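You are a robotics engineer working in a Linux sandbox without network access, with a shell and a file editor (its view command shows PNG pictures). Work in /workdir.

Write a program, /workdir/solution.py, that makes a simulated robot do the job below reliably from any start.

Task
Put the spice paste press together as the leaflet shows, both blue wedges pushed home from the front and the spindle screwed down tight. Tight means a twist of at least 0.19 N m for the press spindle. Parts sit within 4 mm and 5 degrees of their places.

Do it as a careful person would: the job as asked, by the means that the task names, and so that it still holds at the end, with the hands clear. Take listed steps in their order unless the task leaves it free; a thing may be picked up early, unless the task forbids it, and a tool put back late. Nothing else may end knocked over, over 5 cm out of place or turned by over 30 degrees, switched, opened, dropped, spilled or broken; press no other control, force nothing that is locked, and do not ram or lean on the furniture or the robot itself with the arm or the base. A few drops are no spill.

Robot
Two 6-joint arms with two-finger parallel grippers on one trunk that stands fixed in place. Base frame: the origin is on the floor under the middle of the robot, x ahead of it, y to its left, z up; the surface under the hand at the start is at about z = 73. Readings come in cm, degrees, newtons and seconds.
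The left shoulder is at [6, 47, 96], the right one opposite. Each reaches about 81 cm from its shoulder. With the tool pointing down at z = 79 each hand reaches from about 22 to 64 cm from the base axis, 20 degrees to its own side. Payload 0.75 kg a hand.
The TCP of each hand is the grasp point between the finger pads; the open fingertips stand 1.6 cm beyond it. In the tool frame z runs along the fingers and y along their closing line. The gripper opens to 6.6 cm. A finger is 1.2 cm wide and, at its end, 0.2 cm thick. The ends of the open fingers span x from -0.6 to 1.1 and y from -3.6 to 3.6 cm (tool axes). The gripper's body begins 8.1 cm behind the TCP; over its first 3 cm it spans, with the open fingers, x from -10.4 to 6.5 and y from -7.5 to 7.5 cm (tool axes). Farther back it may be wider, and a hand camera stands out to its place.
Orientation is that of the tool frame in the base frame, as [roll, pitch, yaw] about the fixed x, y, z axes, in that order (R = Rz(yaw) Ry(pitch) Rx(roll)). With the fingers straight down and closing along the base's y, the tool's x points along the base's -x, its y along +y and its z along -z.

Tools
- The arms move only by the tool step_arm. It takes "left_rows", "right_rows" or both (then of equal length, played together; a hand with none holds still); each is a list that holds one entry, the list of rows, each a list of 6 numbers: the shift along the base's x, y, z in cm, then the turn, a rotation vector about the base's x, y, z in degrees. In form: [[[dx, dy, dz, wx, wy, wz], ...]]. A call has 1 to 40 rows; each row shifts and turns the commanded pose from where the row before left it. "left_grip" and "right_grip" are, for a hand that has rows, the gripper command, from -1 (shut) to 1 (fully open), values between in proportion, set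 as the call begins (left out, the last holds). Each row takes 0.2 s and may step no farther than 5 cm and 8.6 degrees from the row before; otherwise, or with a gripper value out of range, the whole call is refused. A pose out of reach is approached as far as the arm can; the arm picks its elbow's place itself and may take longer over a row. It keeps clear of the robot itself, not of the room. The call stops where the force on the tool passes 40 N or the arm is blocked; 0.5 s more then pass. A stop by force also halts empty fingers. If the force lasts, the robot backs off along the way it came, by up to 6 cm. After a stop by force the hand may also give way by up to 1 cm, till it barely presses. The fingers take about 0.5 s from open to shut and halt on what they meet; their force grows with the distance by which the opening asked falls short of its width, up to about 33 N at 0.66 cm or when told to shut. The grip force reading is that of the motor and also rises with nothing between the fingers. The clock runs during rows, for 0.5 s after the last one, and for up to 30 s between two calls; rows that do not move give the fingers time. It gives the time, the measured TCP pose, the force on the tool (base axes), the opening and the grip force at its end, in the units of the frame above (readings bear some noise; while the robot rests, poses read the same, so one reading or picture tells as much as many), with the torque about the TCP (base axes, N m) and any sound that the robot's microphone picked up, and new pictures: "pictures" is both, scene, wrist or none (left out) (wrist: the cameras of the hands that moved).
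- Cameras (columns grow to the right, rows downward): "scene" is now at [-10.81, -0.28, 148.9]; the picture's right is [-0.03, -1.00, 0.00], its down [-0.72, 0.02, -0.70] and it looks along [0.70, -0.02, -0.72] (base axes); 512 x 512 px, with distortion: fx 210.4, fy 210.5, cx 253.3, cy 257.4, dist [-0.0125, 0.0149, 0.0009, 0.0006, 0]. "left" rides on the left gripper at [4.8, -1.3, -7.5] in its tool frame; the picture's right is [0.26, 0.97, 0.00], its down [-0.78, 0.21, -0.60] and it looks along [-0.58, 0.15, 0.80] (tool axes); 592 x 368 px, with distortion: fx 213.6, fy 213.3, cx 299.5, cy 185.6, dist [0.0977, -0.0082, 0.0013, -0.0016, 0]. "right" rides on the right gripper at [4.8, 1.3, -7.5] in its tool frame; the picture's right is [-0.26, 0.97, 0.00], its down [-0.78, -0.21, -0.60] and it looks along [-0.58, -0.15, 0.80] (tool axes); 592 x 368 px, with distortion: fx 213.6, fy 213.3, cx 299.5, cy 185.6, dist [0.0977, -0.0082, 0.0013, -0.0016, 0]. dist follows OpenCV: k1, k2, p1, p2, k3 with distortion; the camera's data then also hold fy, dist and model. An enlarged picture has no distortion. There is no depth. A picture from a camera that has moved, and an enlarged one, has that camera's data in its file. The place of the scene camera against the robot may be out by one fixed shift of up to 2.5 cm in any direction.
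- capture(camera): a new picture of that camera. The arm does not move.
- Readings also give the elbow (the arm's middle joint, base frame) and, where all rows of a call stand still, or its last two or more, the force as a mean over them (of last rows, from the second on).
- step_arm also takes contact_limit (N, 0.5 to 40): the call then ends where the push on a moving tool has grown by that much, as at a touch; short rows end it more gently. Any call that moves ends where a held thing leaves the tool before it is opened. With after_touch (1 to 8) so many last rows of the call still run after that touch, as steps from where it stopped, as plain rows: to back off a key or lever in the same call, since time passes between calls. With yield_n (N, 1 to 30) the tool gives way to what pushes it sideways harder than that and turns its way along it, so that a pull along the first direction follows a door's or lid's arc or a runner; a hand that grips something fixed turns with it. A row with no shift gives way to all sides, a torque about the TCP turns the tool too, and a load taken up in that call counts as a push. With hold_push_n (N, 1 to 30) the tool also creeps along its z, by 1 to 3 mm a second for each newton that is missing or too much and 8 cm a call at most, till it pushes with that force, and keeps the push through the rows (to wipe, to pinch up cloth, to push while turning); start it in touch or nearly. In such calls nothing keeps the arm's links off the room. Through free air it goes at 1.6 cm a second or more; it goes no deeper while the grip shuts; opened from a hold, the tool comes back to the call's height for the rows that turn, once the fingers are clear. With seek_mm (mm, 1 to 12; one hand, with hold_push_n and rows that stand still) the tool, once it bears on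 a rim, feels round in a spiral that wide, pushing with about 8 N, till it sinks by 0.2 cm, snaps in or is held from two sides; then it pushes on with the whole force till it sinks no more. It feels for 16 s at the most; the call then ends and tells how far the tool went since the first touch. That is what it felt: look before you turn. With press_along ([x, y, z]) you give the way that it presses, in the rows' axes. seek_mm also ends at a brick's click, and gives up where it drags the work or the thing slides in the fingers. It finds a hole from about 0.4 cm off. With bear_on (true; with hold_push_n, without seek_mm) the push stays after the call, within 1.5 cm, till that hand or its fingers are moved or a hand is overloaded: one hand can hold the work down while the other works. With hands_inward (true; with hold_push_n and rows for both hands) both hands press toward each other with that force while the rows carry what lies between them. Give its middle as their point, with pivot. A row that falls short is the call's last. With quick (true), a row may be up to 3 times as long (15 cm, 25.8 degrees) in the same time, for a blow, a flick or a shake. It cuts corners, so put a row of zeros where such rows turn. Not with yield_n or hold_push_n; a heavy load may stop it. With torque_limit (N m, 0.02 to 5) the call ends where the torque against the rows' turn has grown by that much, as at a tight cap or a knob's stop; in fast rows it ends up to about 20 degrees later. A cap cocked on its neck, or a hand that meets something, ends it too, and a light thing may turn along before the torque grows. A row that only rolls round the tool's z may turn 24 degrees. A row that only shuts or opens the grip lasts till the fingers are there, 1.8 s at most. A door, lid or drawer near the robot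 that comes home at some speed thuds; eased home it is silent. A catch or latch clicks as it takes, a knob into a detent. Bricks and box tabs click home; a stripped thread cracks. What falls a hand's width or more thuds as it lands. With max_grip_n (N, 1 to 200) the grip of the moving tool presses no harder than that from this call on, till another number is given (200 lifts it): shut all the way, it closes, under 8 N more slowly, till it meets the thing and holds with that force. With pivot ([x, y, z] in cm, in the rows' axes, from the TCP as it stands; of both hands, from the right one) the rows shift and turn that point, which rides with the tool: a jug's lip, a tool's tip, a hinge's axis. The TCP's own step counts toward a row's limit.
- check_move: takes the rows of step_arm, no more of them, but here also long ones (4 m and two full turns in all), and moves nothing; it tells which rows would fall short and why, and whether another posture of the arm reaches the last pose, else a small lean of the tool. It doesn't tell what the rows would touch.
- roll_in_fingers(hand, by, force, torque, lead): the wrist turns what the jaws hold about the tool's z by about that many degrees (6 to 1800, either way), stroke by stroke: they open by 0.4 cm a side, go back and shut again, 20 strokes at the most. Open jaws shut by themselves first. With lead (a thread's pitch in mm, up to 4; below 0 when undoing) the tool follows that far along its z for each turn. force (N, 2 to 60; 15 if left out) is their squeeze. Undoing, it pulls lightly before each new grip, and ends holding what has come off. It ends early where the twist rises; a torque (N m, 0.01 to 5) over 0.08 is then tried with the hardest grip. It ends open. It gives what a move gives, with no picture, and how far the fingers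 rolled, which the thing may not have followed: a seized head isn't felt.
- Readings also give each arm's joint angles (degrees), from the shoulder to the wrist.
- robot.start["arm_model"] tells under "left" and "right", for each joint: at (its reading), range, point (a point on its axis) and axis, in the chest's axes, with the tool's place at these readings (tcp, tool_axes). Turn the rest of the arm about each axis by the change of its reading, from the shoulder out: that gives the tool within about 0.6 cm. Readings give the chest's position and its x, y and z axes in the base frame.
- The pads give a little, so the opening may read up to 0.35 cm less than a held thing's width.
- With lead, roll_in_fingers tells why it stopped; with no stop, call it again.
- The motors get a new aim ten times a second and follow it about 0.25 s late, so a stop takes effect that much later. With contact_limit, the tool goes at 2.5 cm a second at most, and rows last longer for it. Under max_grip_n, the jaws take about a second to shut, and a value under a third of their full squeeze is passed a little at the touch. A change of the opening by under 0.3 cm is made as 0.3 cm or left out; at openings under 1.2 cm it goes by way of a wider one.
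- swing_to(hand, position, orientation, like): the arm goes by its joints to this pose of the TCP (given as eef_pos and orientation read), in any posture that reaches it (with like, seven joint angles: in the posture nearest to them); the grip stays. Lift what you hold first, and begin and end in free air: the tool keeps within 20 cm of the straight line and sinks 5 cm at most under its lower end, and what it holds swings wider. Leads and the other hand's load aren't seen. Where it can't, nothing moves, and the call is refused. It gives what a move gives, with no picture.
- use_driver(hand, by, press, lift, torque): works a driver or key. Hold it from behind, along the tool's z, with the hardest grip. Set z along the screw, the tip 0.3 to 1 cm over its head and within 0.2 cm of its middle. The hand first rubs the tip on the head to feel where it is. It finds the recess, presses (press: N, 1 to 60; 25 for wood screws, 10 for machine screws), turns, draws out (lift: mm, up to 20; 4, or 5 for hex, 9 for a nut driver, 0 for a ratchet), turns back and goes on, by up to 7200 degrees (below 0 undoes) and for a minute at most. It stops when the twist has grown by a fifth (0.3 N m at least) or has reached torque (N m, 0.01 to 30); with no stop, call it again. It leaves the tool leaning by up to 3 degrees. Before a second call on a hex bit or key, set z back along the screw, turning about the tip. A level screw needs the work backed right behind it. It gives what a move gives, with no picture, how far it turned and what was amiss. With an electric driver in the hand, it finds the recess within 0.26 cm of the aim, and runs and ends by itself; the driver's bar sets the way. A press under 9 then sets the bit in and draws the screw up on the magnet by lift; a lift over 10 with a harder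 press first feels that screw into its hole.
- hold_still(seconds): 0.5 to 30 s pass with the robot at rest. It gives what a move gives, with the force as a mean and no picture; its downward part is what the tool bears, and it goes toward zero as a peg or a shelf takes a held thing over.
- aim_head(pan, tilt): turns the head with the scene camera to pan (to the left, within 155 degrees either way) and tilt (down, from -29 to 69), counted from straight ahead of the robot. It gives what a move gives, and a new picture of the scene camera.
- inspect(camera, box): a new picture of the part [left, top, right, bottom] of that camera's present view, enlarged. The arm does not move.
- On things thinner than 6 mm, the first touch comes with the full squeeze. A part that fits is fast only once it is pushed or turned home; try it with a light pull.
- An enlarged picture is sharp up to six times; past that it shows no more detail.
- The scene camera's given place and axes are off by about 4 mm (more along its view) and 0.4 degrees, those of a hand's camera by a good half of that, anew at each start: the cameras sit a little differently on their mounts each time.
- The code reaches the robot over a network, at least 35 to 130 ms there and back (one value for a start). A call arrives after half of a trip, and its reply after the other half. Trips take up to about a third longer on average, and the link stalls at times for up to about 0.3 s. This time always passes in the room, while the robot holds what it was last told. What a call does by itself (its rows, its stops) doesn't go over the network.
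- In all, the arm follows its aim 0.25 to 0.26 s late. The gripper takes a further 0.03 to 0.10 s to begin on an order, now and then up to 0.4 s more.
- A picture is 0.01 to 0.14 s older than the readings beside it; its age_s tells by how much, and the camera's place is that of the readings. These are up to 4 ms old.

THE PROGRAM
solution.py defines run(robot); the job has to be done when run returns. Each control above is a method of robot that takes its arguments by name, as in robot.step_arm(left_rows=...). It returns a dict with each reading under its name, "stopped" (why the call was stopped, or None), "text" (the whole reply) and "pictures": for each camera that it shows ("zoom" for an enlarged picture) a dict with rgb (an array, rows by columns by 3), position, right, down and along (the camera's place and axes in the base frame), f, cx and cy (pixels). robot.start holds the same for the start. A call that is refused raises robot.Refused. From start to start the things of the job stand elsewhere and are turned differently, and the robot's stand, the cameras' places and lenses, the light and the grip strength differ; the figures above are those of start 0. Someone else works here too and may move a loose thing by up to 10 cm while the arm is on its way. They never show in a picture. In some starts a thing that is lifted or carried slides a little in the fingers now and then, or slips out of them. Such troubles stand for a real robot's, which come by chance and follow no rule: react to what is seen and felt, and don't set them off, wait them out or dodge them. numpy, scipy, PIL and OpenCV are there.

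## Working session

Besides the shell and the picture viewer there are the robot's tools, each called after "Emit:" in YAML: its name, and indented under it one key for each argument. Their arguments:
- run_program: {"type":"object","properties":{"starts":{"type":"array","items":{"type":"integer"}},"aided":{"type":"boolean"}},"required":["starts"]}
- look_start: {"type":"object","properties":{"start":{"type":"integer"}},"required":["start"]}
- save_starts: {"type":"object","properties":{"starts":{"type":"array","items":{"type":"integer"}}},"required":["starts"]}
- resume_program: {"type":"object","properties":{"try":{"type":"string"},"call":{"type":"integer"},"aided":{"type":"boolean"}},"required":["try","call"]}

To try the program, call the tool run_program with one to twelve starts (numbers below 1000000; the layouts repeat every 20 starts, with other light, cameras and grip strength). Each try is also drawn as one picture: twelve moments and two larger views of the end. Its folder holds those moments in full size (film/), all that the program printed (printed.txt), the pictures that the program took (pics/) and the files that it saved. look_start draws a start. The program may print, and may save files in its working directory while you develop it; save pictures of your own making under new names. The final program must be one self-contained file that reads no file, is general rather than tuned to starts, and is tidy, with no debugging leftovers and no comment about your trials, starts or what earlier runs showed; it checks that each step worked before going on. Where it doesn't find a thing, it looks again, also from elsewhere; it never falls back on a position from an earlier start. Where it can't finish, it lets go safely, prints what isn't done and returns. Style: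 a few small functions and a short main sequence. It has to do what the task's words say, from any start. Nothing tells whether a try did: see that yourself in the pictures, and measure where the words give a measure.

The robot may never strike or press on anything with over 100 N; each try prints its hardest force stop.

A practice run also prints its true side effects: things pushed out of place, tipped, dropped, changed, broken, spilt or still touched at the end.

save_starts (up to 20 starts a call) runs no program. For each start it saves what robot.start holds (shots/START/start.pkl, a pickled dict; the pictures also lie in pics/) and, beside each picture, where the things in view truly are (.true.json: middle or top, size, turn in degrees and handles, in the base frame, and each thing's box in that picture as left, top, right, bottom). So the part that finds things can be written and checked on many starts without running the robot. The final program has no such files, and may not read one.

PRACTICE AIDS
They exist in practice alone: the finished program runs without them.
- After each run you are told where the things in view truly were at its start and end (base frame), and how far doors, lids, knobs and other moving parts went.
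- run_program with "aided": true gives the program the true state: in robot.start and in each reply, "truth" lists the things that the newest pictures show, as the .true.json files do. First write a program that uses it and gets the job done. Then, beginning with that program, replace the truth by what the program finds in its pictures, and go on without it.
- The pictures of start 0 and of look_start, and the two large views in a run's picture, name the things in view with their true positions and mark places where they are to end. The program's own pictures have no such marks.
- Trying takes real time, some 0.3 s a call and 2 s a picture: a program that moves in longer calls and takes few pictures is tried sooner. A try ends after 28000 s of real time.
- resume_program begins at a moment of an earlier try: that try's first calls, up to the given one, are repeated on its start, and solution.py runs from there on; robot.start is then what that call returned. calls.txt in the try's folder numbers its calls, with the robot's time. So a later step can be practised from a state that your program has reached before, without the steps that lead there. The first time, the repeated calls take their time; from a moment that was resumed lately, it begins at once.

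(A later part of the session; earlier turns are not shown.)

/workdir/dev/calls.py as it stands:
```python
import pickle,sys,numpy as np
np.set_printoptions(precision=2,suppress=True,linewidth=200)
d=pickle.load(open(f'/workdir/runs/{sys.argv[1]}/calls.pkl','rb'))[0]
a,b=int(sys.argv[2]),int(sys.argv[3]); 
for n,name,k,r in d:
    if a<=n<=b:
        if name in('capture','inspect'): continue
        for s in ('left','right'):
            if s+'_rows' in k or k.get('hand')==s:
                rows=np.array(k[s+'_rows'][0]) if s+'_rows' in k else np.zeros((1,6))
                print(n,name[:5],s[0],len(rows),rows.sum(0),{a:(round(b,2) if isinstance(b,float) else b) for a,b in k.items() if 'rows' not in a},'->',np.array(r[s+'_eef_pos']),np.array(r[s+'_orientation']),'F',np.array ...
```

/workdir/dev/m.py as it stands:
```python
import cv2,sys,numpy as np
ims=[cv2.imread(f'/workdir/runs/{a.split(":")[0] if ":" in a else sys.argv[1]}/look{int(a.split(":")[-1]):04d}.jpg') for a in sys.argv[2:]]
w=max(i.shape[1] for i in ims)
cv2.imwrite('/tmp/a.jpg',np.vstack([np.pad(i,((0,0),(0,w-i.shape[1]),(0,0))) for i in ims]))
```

Emit:
run_program:
  starts: [9,12,13,14,15,16]

```text
start 9: the program ran to its end; ended at 853 s after 523 calls; force stops 0; side effects: none; picture: runs/034_start9/film.png
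truly, at the start (base frame, cm): paste press base middle [52.0, 7.0, 80.7], turned -90.0 degrees; mould frame middle [64.2, 42.5, 75.5], turned -90.0 degrees; long divider middle [54.5, 42.5, 75.5], turned -90.0 degrees; short divider middle [48.8, 42.5, 75.5], turned -90.0 degrees; red press block middle [49.4, -13.2, 76.1], turned -2.0 degrees; red press block middle [48.9, -28.0, 76.1], turned -2.0 degrees; black press block middle [49.1, -20.6, 76.1], turned -2.0 degrees; black press block middle [48.7, -35.4, 76.1], turned -2.0 degrees; pressure plate middle [66.2, -24.9, 74.9], turned -92.0 degrees; press beam middle [57.7, -24.6, 74.9], turned -92.0 degrees; locking wedge middle [51.9, 30.0, 74.7], turned -90.0 degrees; locking wedge middle [51.9, 24.8, 74.7], turned -90.0 degrees; press spindle middle [64.5, 27.0, 77.9], turned -90.0 degrees; parts board middle [57.7, -24.6, 73.4], turned -92.0 degrees
truly, at the end (base frame, cm): paste press base middle [51.4, 7.4, 80.7], turned -89.0 degrees; mould frame middle [64.2, 42.5, 75.5], turned -90.0 degrees; long divider middle [54.5, 42.5, 75.5], turned -90.0 degrees; short divider middle [48.8, 42.5, 75.5], turned -90.0 degrees; red press block middle [49.4, -13.2, 76.1], turned -2.0 degrees; red press block middle [48.9, -28.0, 76.1], turned -2.0 degrees; black press block middle [49.1, -20.6, 76.1], turned -2.0 degrees; black press block middle [48.7, -35.4, 76.1], turned -2.0 degrees; pressure plate middle [66.2, -24.9, 74.9], turned -92.0 degrees; press beam middle [51.4, 7.5, 85.3], turned -90.0 degrees; locking wedge middle [51.4, -2.6, 87.1], turned -94.0 degrees; locking wedge middle [51.2, 17.4, 87.1], turned -87.0 degrees; press spindle middle [51.4, 7.5, 86.6], turned -90.0 degrees
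truly, parts that move: second towel arm turns from 0 (shut) to 122 (open) degrees: 77 at the start, 77 to 77 on the way, 77 at the end; lowest towel arm turns from 0 (shut) to 122 (open) degrees: 42 at the start, 42 to 42 on the way, 42 at the end
beam:1 wedge:1 pinch 3.54 wedge:1 pinch 3.54 spind:1 Looking again: stopped in row 24 (left hand): the arm was blocked (hand on something outside)
== lost: call 353 t=862s
gone: base
Looking again: stopped in row 23 (left hand): the arm was blocked (hand on something outside)
== lost: call 384 t=968s
gone: base
stop 0 14 True Looking again: the fingers do not hold the base
== lost: call 488 t=1234s

start 12: the program ran to its end; ended at 753 s after 458 calls; force stops 0; side effects: none; picture: runs/034_start12/film.png
truly, at the start (base frame, cm): paste press base middle [52.0, 2.0, 80.7], turned -90.0 degrees; mould frame middle [64.2, 37.5, 75.5], turned -90.0 degrees; long divider middle [54.5, 37.5, 75.5], turned -90.0 degrees; short divider middle [48.8, 37.5, 75.5], turned -90.0 degrees; red press block middle [49.3, -16.4, 76.1], turned 0.0 degrees; red press block middle [49.3, -31.2, 76.1], turned 0.0 degrees; black press block middle [49.3, -23.8, 76.1], turned 0.0 degrees; black press block middle [49.3, -38.6, 76.1], turned 0.0 degrees; pressure plate middle [66.5, -27.5, 74.9], turned -90.0 degrees; press beam middle [58.0, -27.5, 74.9], turned -90.0 degrees; locking wedge middle [51.9, 25.0, 74.7], turned -90.0 degrees; locking wedge middle [51.9, 19.8, 74.7], turned -90.0 degrees; press spindle middle [64.5, 22.0, 77.9], turned -90.0 degrees; parts board middle [58.0, 31.5, 75.4], turned -90.0 degrees; parts board middle [58.0, -27.5, 73.4], turned -90.0 degrees
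truly, at the end (base frame, cm): paste press base middle [51.7, 2.5, 80.7], turned -90.0 degrees; mould frame middle [64.2, 37.5, 75.5], turned -90.0 degrees; long divider middle [54.5, 37.5, 75.5], turned -90.0 degrees; short divider middle [48.8, 37.5, 75.5], turned -90.0 degrees; red press block middle [49.3, -16.4, 76.1], turned 0.0 degrees; red press block middle [49.3, -31.2, 76.1], turned 0.0 degrees; black press block middle [49.3, -23.8, 76.1], turned 0.0 degrees; black press block middle [49.3, -38.6, 76.1], turned 0.0 degrees; pressure plate middle [66.5, -27.5, 74.9], turned -90.0 degrees; press beam middle [51.7, 2.5, 85.3], turned -90.0 degrees; locking wedge middle [51.7, -7.6, 87.1], turned -92.0 degrees; locking wedge middle [51.7, 12.5, 87.1], turned -87.0 degrees; press spindle middle [51.7, 2.5, 86.6], turned -90.0 degrees
truly, parts that move: second towel arm turns from 0 (shut) to 122 (open) degrees: 77 at the start, 77 to 77 on the way, 77 at the end; lowest towel arm turns from 0 (shut) to 122 (open) degrees: 42 at the start, 42 to 42 on the way, 42 at the end
Looking again: the right camera does not show what it should
== lost: call 66 t=237s
Looking again: the right camera does not show what it should
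== lost: call 93 t=329s
beam:1   slipped 0.57 0.75 [ 0.18 -0.05 -0.15  0.11 -5.63 -0.45]
wedge:1 pinch 3.51 wedge:1 pinch 3.53 spind:1 stop 6 16 True

start 13: the program ran to its end; ended at 766 s after 487 calls; force stops 0; side effects: none; picture: runs/034_start13/film.png
truly, at the start (base frame, cm): paste press base middle [52.0, -3.0, 80.7], turned -90.0 degrees; mould frame middle [64.2, 32.5, 75.5], turned -90.0 degrees; long divider middle [54.5, 32.5, 75.5], turned -90.0 degrees; short divider middle [48.8, 32.5, 75.5], turned -90.0 degrees; red press block middle [49.4, -24.4, 76.1], turned -2.0 degrees; red press block middle [49.0, -39.2, 76.1], turned -2.0 degrees; black press block middle [49.2, -31.8, 76.1], turned -2.0 degrees; black press block middle [48.8, -46.6, 76.1], turned -2.0 degrees; pressure plate middle [66.3, -35.9, 74.9], turned -92.0 degrees; press beam middle [57.8, -35.7, 74.9], turned -92.0 degrees; locking wedge middle [51.9, 20.0, 74.7], turned -90.0 degrees; locking wedge middle [51.9, 14.8, 74.7], turned -90.0 degrees; press spindle middle [64.5, 17.0, 77.9], turned -90.0 degrees; parts board middle [57.8, -35.7, 73.4], turned -92.0 degrees; parts board middle [58.0, 26.5, 75.4], turned -90.0 degrees
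truly, at the end (base frame, cm): paste press base middle [32.4, -2.2, 80.7], turned -10.0 degrees; mould frame middle [64.1, 32.5, 75.5], turned -90.0 degrees; long divider middle [54.4, 32.5, 75.5], turned -90.0 degrees; short divider middle [48.7, 32.5, 75.5], turned -90.0 degrees; red press block middle [49.4, -24.4, 76.1], turned -2.0 degrees; red press block middle [49.0, -39.2, 76.1], turned -2.0 degrees; black press block middle [49.2, -31.8, 76.1], turned -2.0 degrees; black press block middle [48.8, -46.6, 76.1], turned -2.0 degrees; press beam middle [32.3, -2.2, 85.3], turned 170.0 degrees; locking wedge middle [22.5, -0.6, 87.1], turned -9.0 degrees; locking wedge middle [42.1, -4.1, 87.1], turned -10.0 degrees; press spindle middle [32.3, -2.2, 86.6], turned -70.0 degrees; parts board middle [57.8, -35.7, 73.4], turned -92.0 degrees; parts board middle [57.9, 26.5, 75.4], turned -90.0 degrees
truly, parts that move: second towel arm turns from 0 (shut) to 122 (open) degrees: 77 at the start, 77 to 77 on the way, 77 at the end
beam:1 wedge:1 pinch 3.54 wedge:1 pinch 3.54 spind:1 Looking again: stopped in row 24 (left hand): the arm was blocked
== lost: call 369 t=861s
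Looking again: the left camera does not show what it should
== lost: call 412 t=999s
gone: base
stop 0 13 True EXC Failed('no way was found to hold the base')

start 14: the program ran to its end; ended at 629 s after 368 calls; force stops 0; side effects: none; picture: runs/034_start14/film.png
truly, at the start (base frame, cm): paste press base middle [57.0, 2.0, 80.7], turned -90.0 degrees; mould frame middle [69.2, 37.5, 75.5], turned -90.0 degrees; long divider middle [59.5, 37.5, 75.5], turned -90.0 degrees; short divider middle [53.8, 37.5, 75.5], turned -90.0 degrees; red press block middle [54.4, -20.3, 76.1], turned -1.0 degrees; red press block middle [54.1, -35.0, 76.1], turned -1.0 degrees; black press block middle [54.3, -27.7, 76.1], turned -1.0 degrees; black press block middle [54.0, -42.4, 76.1], turned -1.0 degrees; pressure plate middle [71.4, -31.7, 74.9], turned -91.0 degrees; press beam middle [62.9, -31.5, 74.9], turned -91.0 degrees; locking wedge middle [56.9, 25.0, 74.7], turned -90.0 degrees; locking wedge middle [56.9, 19.8, 74.7], turned -90.0 degrees; press spindle middle [69.5, 22.0, 77.9], turned -90.0 degrees; parts board middle [63.0, 31.5, 75.4], turned -90.0 degrees
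truly, at the end (base frame, cm): paste press base middle [31.4, 3.3, 80.7], turned -6.0 degrees; mould frame middle [69.2, 37.5, 75.5], turned -90.0 degrees; long divider middle [59.5, 37.5, 75.5], turned -90.0 degrees; short divider middle [53.8, 37.5, 75.5], turned -90.0 degrees; red press block middle [54.4, -20.3, 76.1], turned -1.0 degrees; red press block middle [54.1, -35.0, 76.1], turned -1.0 degrees; black press block middle [54.3, -27.6, 76.1], turned -1.0 degrees; black press block middle [54.0, -42.4, 76.1], turned -1.0 degrees; pressure plate middle [71.4, -31.7, 74.9], turned -91.0 degrees; press beam middle [31.4, 3.3, 85.3], turned -6.0 degrees; locking wedge middle [41.3, 2.0, 87.1], turned -2.0 degrees; locking wedge middle [21.5, 4.3, 87.1], turned -3.0 degrees; press spindle middle [31.4, 3.3, 86.6], turned -67.0 degrees
beam:1 wedge:1 pinch 3.54 wedge:1 pinch 3.54 spind:1 Looking again: the left camera does not show what it should
== lost: call 325 t=838s
gone: base
stop 0 14 True EXC Failed('no way was found to hold the base')

start 15: the program ran to its end; ended at 731 s after 450 calls; force stops 0; side effects: none; picture: runs/034_start15/film.png
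truly, at the start (base frame, cm): paste press base middle [52.0, 2.0, 80.7], turned -90.0 degrees; mould frame middle [64.2, 37.5, 75.5], turned -90.0 degrees; long divider middle [54.5, 37.5, 75.5], turned -90.0 degrees; short divider middle [48.8, 37.5, 75.5], turned -90.0 degrees; red press block middle [49.3, -16.4, 76.1], turned 0.0 degrees; red press block middle [49.3, -31.2, 76.1], turned 0.0 degrees; black press block middle [49.3, -23.8, 76.1], turned 0.0 degrees; black press block middle [49.3, -38.6, 76.1], turned 0.0 degrees; pressure plate middle [66.5, -27.5, 74.9], turned -90.0 degrees; press beam middle [58.0, -27.5, 74.9], turned -90.0 degrees; locking wedge middle [51.9, 25.0, 74.7], turned -90.0 degrees; locking wedge middle [51.9, 19.8, 74.7], turned -90.0 degrees; press spindle middle [64.5, 22.0, 77.9], turned -90.0 degrees; parts board middle [58.0, 31.5, 75.4], turned -90.0 degrees
truly, at the end (base frame, cm): paste press base middle [51.7, 2.1, 80.7], turned -90.0 degrees; mould frame middle [64.2, 37.5, 75.5], turned -90.0 degrees; long divider middle [54.5, 37.5, 75.5], turned -90.0 degrees; short divider middle [48.8, 37.5, 75.5], turned -90.0 degrees; red press block middle [49.3, -16.4, 76.1], turned 0.0 degrees; red press block middle [49.3, -31.2, 76.1], turned 0.0 degrees; black press block middle [49.3, -23.8, 76.1], turned 0.0 degrees; black press block middle [49.3, -38.6, 76.1], turned 0.0 degrees; pressure plate middle [66.5, -27.5, 74.9], turned -90.0 degrees; press beam middle [51.6, 2.1, 85.3], turned -90.0 degrees; locking wedge middle [51.3, -7.9, 87.1], turned -87.0 degrees; locking wedge middle [51.5, 12.1, 87.1], turned -88.0 degrees; press spindle middle [51.6, 2.1, 86.6], turned -151.0 degrees
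truly, parts that move: second towel arm turns from 0 (shut) to 122 (open) degrees: 77 at the start, 77 to 77 on the way, 77 at the end; lowest towel arm turns from 0 (shut) to 122 (open) degrees: 42 at the start, 42 to 42 on the way, 42 at the end
Looking again: the right camera does not show what it should
== lost: call 68 t=243s
beam:1 wedge:1 pinch 3.52 wedge:1 pinch 3.52 spind:2 stop 5 255 True

start 16: the program ran to its end; ended at 658 s after 411 calls; force stops 0; side effects: none; picture: runs/034_start16/film.png
truly, at the start (base frame, cm): paste press base middle [52.0, 2.0, 80.7], turned -90.0 degrees; mould frame middle [64.2, 37.5, 75.5], turned -90.0 degrees; long divider middle [54.5, 37.5, 75.5], turned -90.0 degrees; short divider middle [48.8, 37.5, 75.5], turned -90.0 degrees; red press block middle [49.3, -16.4, 76.1], turned 0.0 degrees; red press block middle [49.3, -31.2, 76.1], turned 0.0 degrees; black press block middle [49.3, -23.8, 76.1], turned 0.0 degrees; black press block middle [49.3, -38.6, 76.1], turned 0.0 degrees; pressure plate middle [66.5, -27.5, 74.9], turned -90.0 degrees; press beam middle [58.0, -27.5, 74.9], turned -90.0 degrees; locking wedge middle [51.9, 25.0, 74.7], turned -90.0 degrees; locking wedge middle [51.9, 19.8, 74.7], turned -90.0 degrees; press spindle middle [64.5, 22.0, 77.9], turned -90.0 degrees; parts board middle [58.0, 31.5, 75.4], turned -90.0 degrees; parts board middle [58.0, -27.5, 73.4], turned -90.0 degrees
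truly, at the end (base frame, cm): paste press base middle [51.3, 2.2, 80.7], turned -90.0 degrees; mould frame middle [64.2, 37.5, 75.5], turned -90.0 degrees; long divider middle [54.5, 37.5, 75.5], turned -90.0 degrees; short divider middle [48.8, 37.5, 75.5], turned -90.0 degrees; red press block middle [49.3, -16.4, 76.1], turned 0.0 degrees; red press block middle [49.3, -31.2, 76.1], turned 0.0 degrees; black press block middle [49.3, -23.8, 76.1], turned 0.0 degrees; black press block middle [49.3, -38.6, 76.1], turned 0.0 degrees; pressure plate middle [66.5, -27.5, 74.9], turned -90.0 degrees; press beam middle [51.3, 2.3, 85.3], turned -89.0 degrees; locking wedge middle [51.3, -7.8, 87.1], turned -90.0 degrees; locking wedge middle [51.1, 12.2, 87.1], turned -86.0 degrees; press spindle middle [51.3, 2.3, 86.6], turned -150.0 degrees
truly, parts that move: second towel arm turns from 0 (shut) to 122 (open) degrees: 77 at the start, 77 to 77 on the way, 77 at the end; lowest towel arm turns from 0 (shut) to 122 (open) degrees: 42 at the start, 42 to 42 on the way, 42 at the end
beam:1 wedge:1 pinch 3.54 wedge:1 pinch 3.54 spind:1 stop 6 20 True
```

```bash
cd /workdir; for s in 14 13; do echo "-- $s"; awk '/mounted spindle/{p=1} p' runs/034_start$s/log.txt | grep -vE "probe|turned" | cut -c1-170 | head -30; done; for s in 12 15 16; do echo "-- $s"; grep -E "  stop |probe" runs/034_start$s/log.txt | cut -c1-90 | head -14;  grep -E "^stroke" runs/034_start$s/log.txt | tail -2 | cut -c1-170; done
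```

```text
-- 14
== mounted spindle: call 248 t=575s
    look@251 l [0.71/545] d[ 0.03 -0.1  -0.03 -0.47  0.   -0.14] s[0.29 0.64]
    look@253 l [0.71/493] d[-0.    0.02  0.01 -0.1   0.01 -0.01] s[0.18 0.38]
    look@255 l [0.71/469] d[-0.05  0.01  0.04  0.11  0.07 -0.  ] s[0.16 0.32]
    look@263 l [0.77/386] [0.77/1174] d[-0.08 -0.01  0.01 -0.36  0.32  0.11] s[0.27 0.63]
stroke 0 4.14 240 [ -0.    -0.     0.27  -0.09   0.09 120.23] [ -0.    -0.     0.32  -0.04   0.01 122.64]
    look@265 l [0.72/431] d[ 0.04 -0.03  0.01 -0.24 -0.06  0.04] s[0.27 0.63]
    look@275 l [0.78/404] [0.77/1189] d[-0.05  0.03  0.01 -0.28  0.36  0.13] s[0.27 0.63]
stroke 1 4.14 240 [   0.01    0.      0.08   -0.07   -0.17 -116.11] [  -0.     -0.01    0.11    0.25    0.02 -114.39]
    look@277 l [0.74/431] d[ 0.02 -0.04  0.02 -0.22 -0.07  0.01] s[0.27 0.62]
    look@289 l [0.72/581] [0.78/1186] d[-0.02  0.01  0.   -0.21  0.13  0.05] s[0.27 0.62]
stroke 2 4.13 239 [ 0.02 -0.02 -0.12 -0.06 -0.05  7.3 ] [ 0.01 -0.01 -0.08 -0.09  0.09  8.27]
    look@291 l [0.77/1069] d[ 0.06 -0.04  0.04 -0.45 -0.01 -0.14] s[0.27 0.62]
    look@300 l [0.73/621] [0.77/1149] d[ 0.   -0.01  0.   -0.31  0.11  0.05] s[0.26 0.62]
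stroke 3 4.24 239 [  0.01  -0.03  -0.35  -0.19  -0.07 129.35] [  0.01  -0.03  -0.29  -0.03   0.21 131.29]
    look@302 l [0.77/1107] d[ 0.05  0.01  0.01 -0.34 -0.08 -0.15] s[0.27 0.62]
    look@311 l [0.72/566] [0.77/1144] d[-0.03  0.03 -0.02 -0.27  0.16  0.1 ] s[0.26 0.62]
stroke 4 4.1 239 [  -0.     -0.05   -0.5     0.22    0.01 -109.05] [   0.01   -0.03   -0.47   -0.12   -0.01 -108.16]
    look@313 l [0.54/989] d[ 0.   -0.18 -0.1  -0.31  0.15 -0.32] s[0.26 0.62]
    look@325 l [0.11/600] [0.15/1195] d[ 0.7   0.24  0.12 -0.35  0.6  -0.43] s[0.26 0.62]
    look@325 l [0.14/644] [0.15/1248] d[ 2.06  0.49  0.12 -3.62  0.71 -1.75] s[0.26 0.62]
Looking again: the left camera does not show what it should
== lost: call 325 t=838s
gone: base
base 1.07     look@344 l [0.73/1095] d[-0.17  0.13 -0.02 -0.01  0.15  0.  ] s[0.6  1.01]
    look@346 l [0.75/1005] d[ 0.01 -0.07  0.01 -0.21 -0.1  -0.08] s[0.18 0.38]
    look@350 l [0.76/947] d[ 0.02  0.01  0.02  0.07  0.07 -0.02] s[0.14 0.31]
   !! call 352 step_arm ['stopped in row 3 (left hand): the torque grew by the amount asked; the commanded pose is now the measured one']
  stop 5.4 -0.39 4.10 stopped in row 3 (left hand): the torque grew by the amount asked
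stop 0 14 True     look@364 l [0.76/1061] [0.75/1015] d[ 0.09 -0.06  0.01 -0.18 -0.12  0.05] s[0.19 0.44]
-- 13
== mounted spindle: call 310 t=685s
    look@313 l [0.72/697] d[-0.01 -0.11 -0.03 -0.54  0.06  0.  ] s[0.28 0.62]
    look@315 l [0.72/622] d[-0.01 -0.07 -0.01 -0.14 -0.05 -0.01] s[0.18 0.41]
    look@319 l [0.71/595] d[ 0.01  0.03 -0.    0.11  0.02 -0.04] s[0.15 0.32]
    look@327 l [0.76/616] [0.75/1164] d[-0.01  0.04  0.03 -0.4   0.17  0.38] s[0.27 0.62]
stroke 0 4.15 240 [  0.    -0.03   0.29   0.07  -0.18 120.3 ] [ -0.01  -0.01   0.35   0.    -0.11 120.11]
    look@329 l [0.71/592] d[ 0.03 -0.05 -0.06 -0.35 -0.05 -0.07] s[0.27 0.62]
    look@341 l [0.77/532] [0.73/1161] d[-0.05  0.02 -0.09 -0.21 -0.04  0.04] s[0.27 0.62]
stroke 1 4.15 239 [   0.     -0.03    0.08    0.17   -0.03 -118.15] [   0.01   -0.      0.18    0.07   -0.1  -115.65]
    look@343 l [0.70/527] d[ 0.02 -0.02 -0.02 -0.38 -0.1   0.01] s[0.27 0.62]
    look@355 l [0.73/546] [0.74/1088] d[-0.01 -0.02 -0.03 -0.41 -0.1   0.02] s[0.27 0.62]
stroke 2 4.04 239 [ 0.01 -0.02 -0.1  -0.03 -0.17  5.42] [ 0.02 -0.01 -0.05 -0.1   0.06  6.95]
    look@357 l [0.77/1041] d[-0.06 -0.    0.   -0.16 -0.04 -0.02] s[0.27 0.62]
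    look@368 l [0.74/551] [0.74/1077] d[ 0.01  0.   -0.01 -0.35 -0.09  0.12] s[0.26 0.62]
stroke 3 4.15 239 [ -0.01   0.    -0.34  -0.44   0.03 127.28] [  0.01  -0.02  -0.27  -0.01   0.22 128.42]
   !! call 369 step_arm ['stops so far: 1', 'stopped in row 24 (left hand): the arm was blocked; the commanded pose is now the measured one']
Looking again: stopped in row 24 (left hand): the arm was blocked
== lost: call 369 t=861s
    look@386 l [0.72/1146] d[-0.04 -0.03  0.04 -0.29 -0.08 -0.15] s[0.26 0.61]
    look@388 l [0.75/1095] d[ 0.    0.03 -0.03 -0.03 -0.03 -0.03] s[0.18 0.41]
    look@390 l [0.75/1015] d[ 0.02 -0.01  0.04  0.04  0.03  0.08] s[0.12 0.27]
    look@398 l [0.74/533] [0.74/1141] d[-0.01 -0.   -0.02 -0.39 -0.23  0.12] s[0.26 0.61]
stroke 0 4.11 240 [  -0.02   -0.     -0.51    0.18   -0.27 -111.54] [   0.01   -0.     -0.46   -0.02    0.07 -109.35]
    look@400 l [0.49/958] d[ 0.07 -0.46  0.12 -0.25 -0.25 -0.71] s[0.26 0.61]
    look@412 l [0.08/567] [0.12/1140] d[ 0.25  0.23  0.07 -0.85  0.38  0.26] s[0.26 0.61]
    look@412 l [0.11/644] [0.12/1171] d[ 1.05 -1.18 -0.32  1.98  0.38  0.13] s[0.26 0.61]
Looking again: the left camera does not show what it should
== lost: call 412 t=999s
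gone: base
base 1.13     look@430 l [0.73/1061] d[-0.17  0.06 -0.03 -0.29  0.09 -0.07] s[0.59 0.95]
-- 12
  stop 5.5 -0.32 4.18 stopped in row 3 (left hand): the torque grew by the amount asked
   probe 5.4 -0.01 4.18 [-5.   8.5  0.5] [32.96  2.68 88.84]
   probe 6.1 0.18 4.18 [ 2.  -5.   0.2] [33.    2.66 88.82]
   probe 7.4 0.33 4.18 [-3.6  5.9 -0.2] [33.01  2.67 88.82]
   probe 8.8 0.36 4.18 [ 5.9 -9.1  6. ] [33.01  2.66 88.8 ]
   probe 10.1 0.40 4.18 [ 5.2 -7.7  4.4] [33.01  2.66 88.8 ]
   probe 11.4 0.39 4.18 [ 5.4 -7.6  5.1] [33.01  2.66 88.8 ]
   probe 12.9 0.39 4.18 [ 4.7 -9.1  7.1] [33.01  2.66 88.8 ]
   probe 14.5 0.37 4.17 [-1.   2.6  0.4] [32.99  2.67 88.8 ]
   probe 15.8 0.37 4.17 [ 3.8 -9.1  4.4] [33.    2.66 88.8 ]
   probe 16.3 0.82 4.18 [ 3.5 -7.7  4.7] [33.01  2.72 88.8 ]
stroke 5 4.19 239 [-0.   -0.04 -0.71 -0.1  -0.07 13.04] [-0.01 -0.02 -0.67 -0.14  0.1  16.45]
stroke 6 4.18 16 [-0.02 -0.06 -0.71  0.04 -0.15 -0.74] [-0.01 -0.04 -0.69 -0.15 -0.04  0.28]
-- 15
  stop 238.5 -0.06 4.15 stopped in row 13 (left hand): the torque grew by the amount asked
   probe 238.6 0.22 4.15 [ 0.3 -0.4  0.1] [33.55  2.65 88.81]
   probe 240.0 0.29 4.15 [-3.8  6.2  0.1] [33.58  2.65 88.79]
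   probe 241.4 0.25 4.15 [-3.5  5.5  0.2] [33.57  2.64 88.8 ]
   probe 242.6 0.36 4.15 [  5.  -11.1   4.1] [33.63  2.63 88.76]
   probe 243.9 0.31 4.15 [-4.3  6.  -0.2] [33.62  2.64 88.77]
   probe 245.6 0.38 4.15 [-4.8  6.6 -2.3] [33.62  2.64 88.78]
   probe 247.2 0.34 4.15 [ 1.5 -5.3  0.6] [33.64  2.63 88.78]
   probe 248.7 0.37 4.15 [-2.4  3.7  0.2] [33.63  2.65 88.78]
   probe 250.0 0.37 4.15 [ 1.  -3.2 -0.5] [33.64  2.65 88.71]
   probe 251.4 0.37 4.15 [-4.2  6.2 -0.6] [33.62  2.66 88.75]
   probe 253.4 0.35 4.15 [ 0.6 -3.2  0.6] [33.64  2.65 88.75]
   probe 254.6 0.41 4.15 [ 0.6 -4.2  0.2] [33.63  2.65 88.75]
   probe 255.1 0.63 4.15 [ 0.2 -3.5  0.2] [33.63  2.66 88.74]
stroke 4 4.15 239 [  -0.02   -0.04   -0.46   -0.11   -0.29 -109.88] [   0.01   -0.04   -0.49   -0.44   -0.12 -108.93]
stroke 5 4.2 255 [-0.02 -0.04 -0.69 -0.25 -0.05 -4.1 ] [-0.01 -0.05 -0.7  -0.31  0.18 -0.25]
-- 16
  stop 9.7 -0.30 4.12 stopped in row 3 (left hand): the torque grew by the amount asked
   probe 9.8 -0.04 4.12 [-0.4 -0.5  0.5] [32.86  2.93 88.66]
   probe 10.0 0.35 4.12 [ 2.1 -5.6  2.5] [32.87  2.93 88.66]
   probe 11.1 0.35 4.12 [ 4.8 -8.2  4.6] [32.87  2.93 88.66]
   probe 12.7 0.34 4.12 [ 3.8 -7.4  3.9] [32.87  2.93 88.66]
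   probe 14.6 0.32 4.12 [-1.   0.2 -1.8] [32.88  2.95 88.66]
   probe 15.9 0.45 4.12 [-1.6  2.  -3.7] [32.88  2.95 88.66]
   probe 17.2 0.38 4.12 [-4.7  6.3 -5.2] [32.89  2.95 88.67]
   probe 18.7 0.36 4.12 [ 1.5 -3.5  2.2] [32.92  2.94 88.66]
   probe 19.5 0.58 4.12 [-0.7  1.3 -1.5] [32.92  2.95 88.67]
   probe 19.7 0.97 4.12 [ 3.6 -5.5  3.9] [32.93  2.93 88.64]
stroke 5 4.16 238 [ 0.01 -0.02 -0.71 -0.13 -0.05 17.56] [ 0.01 -0.02 -0.65 -0.17  0.19 18.41]
stroke 6 4.12 20 [ 0.   -0.02 -0.73 -0.27  0.11 -1.57] [-0.01 -0.03 -0.7  -0.26  0.1  -0.36]
```

```bash
cd /workdir; python3 dev/calls.py 034_start14 301 325 | cut -c1-175; python3 dev/calls.py 034_start13 364 371 | cut -c1-175; python3 dev/m.py 034_start14 311 313
```

```text
301 step_ l 33 [  0.     0.     0.    11.61  20.12 237.84] {} -> [31.75  3.57 89.43] [-179.3   -4.2 -142.3] F [ 5.  -7.6 -1. ] w 6.59 
303 step_ l 5 [-0.28 -0.06 -2.18  2.38  1.33  1.36] {} -> [31.5   3.54 89.  ] [-179.9   -4.1 -140.7] F [-3.3  6.7 -0.1] w 6.59 
304 step_ l 1 [0 0 0 0 0 0] {'left_grip': -1.0} -> [31.51  3.54 88.91] [ 180.    -3.9 -140.7] F [-3.6  8.4 -0.2] w 4.1 
305 step_ l 15 [  0.     0.     0.    -4.23  -2.68 -59.79] {'torque_limit': 0.2} -> [31.55  3.51 88.87] [-175.6   -2.7  159.8] F [-3.2  4.2  0.3] w 4.08 
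306 step_ l 15 [  0.     0.     0.    -4.23  -2.68 -59.79] {'torque_limit': 0.2} -> [31.58  3.49 88.85] [-174.4    1.7  100.3] F [-5.2  8.1  0.1] w 4.08 
307 step_ l 15 [  0.     0.     0.    -4.23  -2.68 -59.79] {'torque_limit': 0.2} -> [31.61  3.49 88.81] [-177.3    5.3   40.2] F [-4.8 10.7 -0.1] w 4.08 
308 step_ l 15 [  0.     0.     0.    -4.22  -2.66 -59.54] {'torque_limit': 0.2} -> [31.59  3.47 88.74] [178.2   4.3 -20. ] F [-0.8  2.3  0.4] w 4.06 
309 step_ l 1 [0 0 0 0 0 0] {'left_grip': 1.0} -> [31.58  3.46 88.73] [178.2   4.3 -20.2] F [-0.3  1.   1.2] w 6.58 
312 step_ l 33 [  0.     0.     0.    16.88  10.67 238.35] {} -> [31.05  3.24 87.59] [ 179.2   -3.8 -147.4] F [ 1.1 -3.5 -4.3] w 6.61 
314 step_ l 6 [ 0.04  0.23  1.59 -1.39 -1.36  1.39] {} -> [31.06  3.6  87.76] [ 179.1   -3.1 -144.2] F [  8.7 -14.8 -10.8] w 6.61 
315 step_ l 4 [ 0.18 -0.18  0.66 -0.84  0.2   2.17] {} -> [31.03  3.59 87.87] [ 179.    -3.5 -141.9] F [  5.8 -11.2 -12.9] w 6.61 
316 step_ l 3 [ 0.21  0.07  0.29 -0.14 -0.34  0.86] {} -> [31.67  3.71 89.46] [-179.5   -3.9 -137.3] F [-0.4 -0.9 -4.4] w 6.58 
317 step_ l 5 [-0.46  0.08 -2.43  2.37  1.41 -1.74] {} -> [31.45  3.67 89.03] [ 180.    -3.5 -138. ] F [-5.8 10.2 -0.4] w 6.58 
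318 step_ l 1 [0 0 0 0 0 0] {'left_grip': -1.0} -> [31.43  3.69 88.95] [ 179.9   -3.5 -138.4] F [-1.2  2.8  2.4] w 4.58 
319 step_ l 15 [  0.     0.     0.    -3.79  -2.68 -59.82] {'torque_limit': 0.2} -> [31.54  3.39 88.95] [-175.5   -2.1  161.9] F [ 2.6 -3.2  0.5] w 4.58 
320 step_ l 15 [  0.     0.     0.    -3.79  -2.68 -59.82] {'torque_limit': 0.2} -> [31.25  3.21 88.98] [-174.4    2.3  101.7] F [-5.2  3.4  0. ] w 4.56 
321 step_ l 15 [  0.     0.     0.    -3.79  -2.68 -59.82] {'torque_limit': 0.2} -> [30.93  3.3  88.82] [-177.     5.5   41.5] F [-8.3  7.2 -0.9] w 4.51 
322 step_ l 15 [  0.     0.     0.    -3.73  -2.63 -58.84] {'torque_limit': 0.2} -> [30.95  3.53 88.72] [178.8   4.8 -16.7] F [-3.5  2.5  1.9] w 4.51 
323 step_ l 1 [0 0 0 0 0 0] {'left_grip': 1.0} -> [31.26  3.6  88.68] [178.5   4.4 -17.6] F [-0.6 -0.8  1.8] w 6.59 
364 step_ l 15 [  0.     0.     0.     2.52   3.48 -59.85] {'torque_limit': 0.2} -> [34.16  1.27 88.79] [-176.7   -3.1   33.8] F [-4.7  6.5  1.6] w 4.14 
365 step_ l 15 [  0.     0.     0.     2.5    3.44 -59.23] {'torque_limit': 0.2} -> [34.21  1.31 88.75] [-174.4    0.7  -25.4] F [-0.2  0.3  4.8] w 4.12 
366 step_ l 1 [0 0 0 0 0 0] {'left_grip': 1.0} -> [34.23  1.33 88.74] [-174.3    0.7  -25.6] F [-1.5  2.3  1.5] w 6.6 
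369 step_ l 33 [  0.     0.     0.   -10.07 -13.87 238.75] {} -> [33.79  1.27 86.92] [176.   -1.9 136.5] F [-2.4  3.3 -0.3] w 6.6 stopped in row 24 (left hand): the arm was bl
370 step_ l 4 [-0.01 -0.28  0.73 -0.99  0.47  0.36] {} -> [33.74  1.18 87.22] [176.3  -2.1 136.6] F [-6.   9.5 -2.6] w 6.6 
371 step_ l 1 [0 0 0 0 0 0] {'left_grip': 1.0} -> [33.75  1.17 87.25] [176.3  -2.  136.6] F [-5.8  8.1 -2.7] w 6.6 
```

```bash
cd /workdir; for s in 12 15; do echo "-- $s"; grep -B4 -A3 "camera does not" runs/034_start$s/log.txt | cut -c1-170 | head -19; done; echo; grep -B6 -A3 "camera does not" runs/033_start8/log.txt | cut -c1-170; grep -B12 "do not hold" runs/034_start9/log.txt | cut -c1-200
```

```text
-- 12
    look@61 r [0.50/107 held 0.80/199] [0.79/1537 held 0.76/338] d[ 0.   -0.04 -0.   -0.12  0.1  -0.05] s[0.11 0.26] grasp[ 0.   -0.1  -0.01  0.23  0.    0.5 ]
  align [0.   0.   5.45]: out -0.03 off 0.10 [ 0.08 -0.   -0.07  0.12 -0.41 -0.11]
    look@65 r [0.45/96 held 0.80/199] [0.80/1483 held 0.78/339] d[-0.04  0.   -0.04  0.    0.01 -0.05] s[0.08 0.19] grasp[ 0.   -0.1  -0.01  0.3  -0.01  0.49]
    look@65 r [0.45/96 held 0.80/199] [0.80/1483 held 0.78/339] d[-0.03  0.   -0.04  0.   -0.   -0.05] s[0.08 0.19] grasp[ 0.   -0.1  -0.01  0.3  -0.01  0.49]
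Looking again: the right camera does not show what it should
== lost: call 66 t=237s
== picked beam: call 76 t=274s
    look@80 r [0.49/114 held 0.79/199] [0.79/1553 held 0.78/334] d[ 0.02 -0.   -0.01  0.1   0.35 -0.3 ] s[0.55 0.72] grasp[-0.   -0.11 -0.    0.28 -0.05  0.48]
--
    look@89 r [0.47/105 held 0.79/198] [0.79/1470 held 0.77/344] d[-0.02 -0.03  0.03 -0.13  0.03  0.14] s[0.08 0.2 ] grasp[ 0.   -0.1  -0.01  0.34  0.01  0.5 ]
  align [0.   0.   4.55]: out 0.02 off 0.12 [0.04 0.1  0.   0.05 0.07 0.13]
    look@92 r [0.47/105 held 0.79/198] [0.80/1487 held 0.77/335] d[ 0.02  0.03 -0.02 -0.03 -0.01 -0.06] s[0.06 0.16] grasp[ 0.   -0.1  -0.01  0.21  0.02  0.46]
    look@92 r [0.47/105 held 0.79/198] [0.80/1489 held 0.77/335] d[ 0.02  0.03 -0.02 -0.02 -0.01 -0.06] s[0.06 0.16] grasp[ 0.   -0.1  -0.01  0.21  0.02  0.46]
Looking again: the right camera does not show what it should
== lost: call 93 t=329s
== picked beam: call 103 t=367s
    look@108 r [0.52/118 held 0.80/198] [0.79/1590 held 0.79/337] d[ 0.12  0.04 -0.06  0.17 -0.37  0.28] s[0.55 0.72] grasp[ 0.   -0.1  -0.02  0.24  0.03  0.47]
-- 15
    look@64 r [0.50/71 held 0.77/183] [0.79/1502 held 0.78/341] d[-0.03  0.02  0.01  0.14  0.12 -0.07] s[0.08 0.21] grasp[-0.    0.04 -0.02 -0.32  0.07  0.17]
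  align [0.   0.   4.55]: out -0.01 off 0.10 [-0.02 -0.04 -0.03 -0.04  0.14  0.33]
    look@67 r [0.46/62 held 0.77/184] [0.78/1395 held 0.77/354] d[-0.02 -0.01 -0.01 -0.02  0.02 -0.02] s[0.07 0.19] grasp[-0.01  0.04 -0.02 -0.4   0.05  0.15]
    look@67 r [0.46/62 held 0.77/184] [0.78/1385 held 0.77/354] d[-0.02 -0.02 -0.01 -0.02  0.02 -0.02] s[0.07 0.19] grasp[-0.01  0.04 -0.02 -0.4   0.05  0.15]
Looking again: the right camera does not show what it should
== lost: call 68 t=243s
== picked beam: call 78 t=280s
    look@83 r [0.50/78 held 0.78/183] [0.79/1517 held 0.80/339] d[-0.03 -0.    0.02 -0.05  0.03 -0.09] s[0.53 0.72] grasp[-0.02  0.04 -0.02 -0.2   0.35  0.23]

grip base right at [  0.3  -10.     6.88] x [-0.87  0.   -0.5 ] z [ 0.5   0.   -0.87] q [ 43.  55.  56. -27.  49.  57.] [ 65.  34.  99. -43.  42.  96.] cost 0.74
    look@12 l [0.71/1130] d[ 0.46 -0.47 -0.22  0.3   1.26 -2.05] s[2.33 2.27]
    look@14 l [0.73/645] d[-0.05  0.    0.03 -0.11 -0.01 -0.17] s[0.18 0.35]
    look@19 l [0.73/501] d[ 0.02 -0.02 -0.   -0.06  0.12 -0.05] s[0.15 0.31]
    look@23 r [0.39/1246] d[ 0.54  0.58 -1.44  2.9  -0.03 -5.54] s[2.33 2.35]
    look@23 r [0.33/1336] d[ 2.13  0.96 -4.65 -0.01 -2.13 -7.04] s[2.33 2.35]
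Looking again: the right camera does not show what it should
== lost: call 23 t=122s
gone: []
grip base left at [ 0.3  10.    5.47] x [-0.87  0.   -0.5 ] z [ 0.5   0.   -0.87] q [-40.  53.  63.  30.  42. -56.] [ -62.   30.  112.   53.   34. -103.] cost 0.60
    look@455 r [0.72/562] d[ 0.03 -0.08 -0.02  0.2   0.01  0.02] s[0.15 0.33]
    look@458 r [0.70/384] d[-0.01 -0.03 -0.01 -0.1   0.25 -0.  ] s[0.13 0.28]
slid [(array([-0.8 ,  0.01,  0.14, -0.25,  1.58, -0.21]), 2.2, array([-22.3,  11.5,  10.5])), (array([-0.82,  0.28, -0.14, -0.08,  0.13,  1.11]), 2.75, array([-22.6, -15.7,   6. ]))]
  base off [-1.37 -0.44 -0.    0.   -0.   -1.66]
grip base left at [0.   9.7  6.88] x [ 0.    0.87 -0.5 ] z [ 0.   -0.5  -0.87] q [-33.  30. 108. -45.  32.  85.] [-24.  46.  75. -33.  54.  86.] cost 0.60
grip base right at [ 0.   -9.72  6.91] x [ 0.   -0.79 -0.61] z [ 0.    0.61 -0.79] q [ 38.  48.  74.  47.  50. -87.] [ 35.  58.  54.  40.  53. -71.] cost 1.15
    look@469 l [0.73/886] d[0.07 0.13 0.03 0.15 0.08 0.31] s[0.26 0.61]
    look@471 l [0.74/594] d[-0.01 -0.02  0.04 -0.19  0.07 -0.01] s[0.16 0.37]
    look@476 l [0.73/518] d[-0.03  0.   -0.02 -0.    0.02 -0.09] s[0.14 0.32]
    look@479 r [0.76/711] d[ 0.1  -0.03 -0.15 -0.07 -0.31 -0.04] s[0.19 0.44]
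    look@481 r [0.75/642] d[ 0.03  0.01  0.01  0.06  0.03 -0.01] s[0.15 0.35]
    look@483 r [0.73/484] d[-0.   -0.04  0.03  0.12  0.04  0.07] s[0.13 0.29]
Looking again: the fingers do not hold the base
```

```bash
cd /workdir; python3 dev/calls.py 034_start9 474 488 | cut -c1-175; python3 -c "
import cv2
a=[cv2.resize(cv2.imread(f'runs/034_start9/look{n:04d}.jpg'),None,fx=0.55,fy=0.55,interpolation=cv2.INTER_AREA) for n in (476,483)]
import numpy as np; cv2.imwrite('/tmp/a.jpg',np.hstack(a))"
```

```text
474 step_ l 5 [-0.58  0.47 -2.2   1.48  2.22  0.09] {} -> [40.38 15.38 79.3 ] [-177.8   28.6   99.4] F [-0.7 -0.7  2.9] w 4.8 
475 step_ l 5 [ 0.43 -0.36  2.06 -1.43 -1.85 -0.07] {} -> [40.44 15.32 79.75] [-178.1   28.9   99.1] F [ 6.3 -5.2 -6.4] w 4.8 
477 step_ r 1 [0 0 0 0 0 0] {'right_grip': 0.45} -> [45.91 -8.86 91.15] [176.4  30.5 -82.3] F [ 4.   3.3 -1.5] w 4.84 
478 step_ r 7 [-1.23  0.53 -6.83  6.19  4.17 -2.43] {} -> [44.77 -8.19 86.31] [174.3  37.6 -85.6] F [1.9 1.3 3.1] w 4.84 
480 step_ r 5 [-0.31  3.62 -3.66  0.07 -0.51  0.29] {} -> [44.3  -4.96 82.13] [174.2  37.2 -85.6] F [-9.5 -8.7  2.2] w 4.84 
482 step_ r 4 [-0.25  1.85 -2.24  0.12 -0.01  0.09] {} -> [44.06 -3.22 79.93] [174.   37.3 -85.4] F [-8.7 -8.1  3.9] w 4.84 
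484 step_ l 1 [0 0 0 0 0 0] {'left_grip': -1.0, 'right_grip': -1.0} -> [40.43 15.3  79.94] [-178.    29.4   99.1] F [ 5.5 -3.7  0.2] w 4.33 
484 step_ r 1 [0 0 0 0 0 0] {'left_grip': -1.0, 'right_grip': -1.0} -> [44.21 -3.12 79.91] [174.4  37.4 -85.4] F [-9.  -7.6  2.8] w 2.75 
485 step_ l 4 [-0.07 -0.09 -0.47 -0.02  0.49 -0.23] {} -> [40.45 15.27 79.99] [-178.1   29.7   98.9] F [-1.  -0.7  0.2] w 4.33 
485 step_ r 4 [ 0.31  0.04  1.07  0.57 -1.03 -0.08] {} -> [44.21 -3.11 79.9 ] [174.4  37.5 -85.4] F [-0.4 -0.5 -1.4] w 2.75 
486 step_ l 1 [0 0 0 0 0 0] {'left_grip': 0.71, 'right_grip': 0.23} -> [40.46 15.24 80.02] [-178.    29.7   99.1] F [ 0.7 -0.5 -1.5] w 5.63 
486 step_ r 1 [0 0 0 0 0 0] {'left_grip': 0.71, 'right_grip': 0.23} -> [44.22 -3.1  79.92] [174.5  37.5 -85.2] F [-4.6 -2.5 -0.5] w 4.05 
487 step_ l 4 [ 0.01  0.54  1.74 -0.59 -0.75  0.09] {} -> [40.46 15.66 81.09] [-178.4   30.1   98.8] F [ 6.5 -5.3 -5.7] w 5.63 
487 step_ r 4 [ 0.27 -0.63  1.86  0.55 -0.88  0.23] {} -> [44.39 -3.64 80.64] [175.   37.6 -84.9] F [11.   9.  -5.8] w 4.05 
488 step_ l 7 [-1.23  5.46  8.27  0.59 -0.32  0.3 ] {} -> [39.52 20.98 89.71] [-179.    29.9   98.8] F [ 7.6 -4.8 -2.8] w 5.63 
488 step_ r 7 [ 0.81 -6.18  7.65 -0.15 -0.19 -0.09] {} -> [45.58 -9.49 88.65] [175.3  38.1 -84.6] F [10.3  7.6 -3.2] w 4.05 
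```

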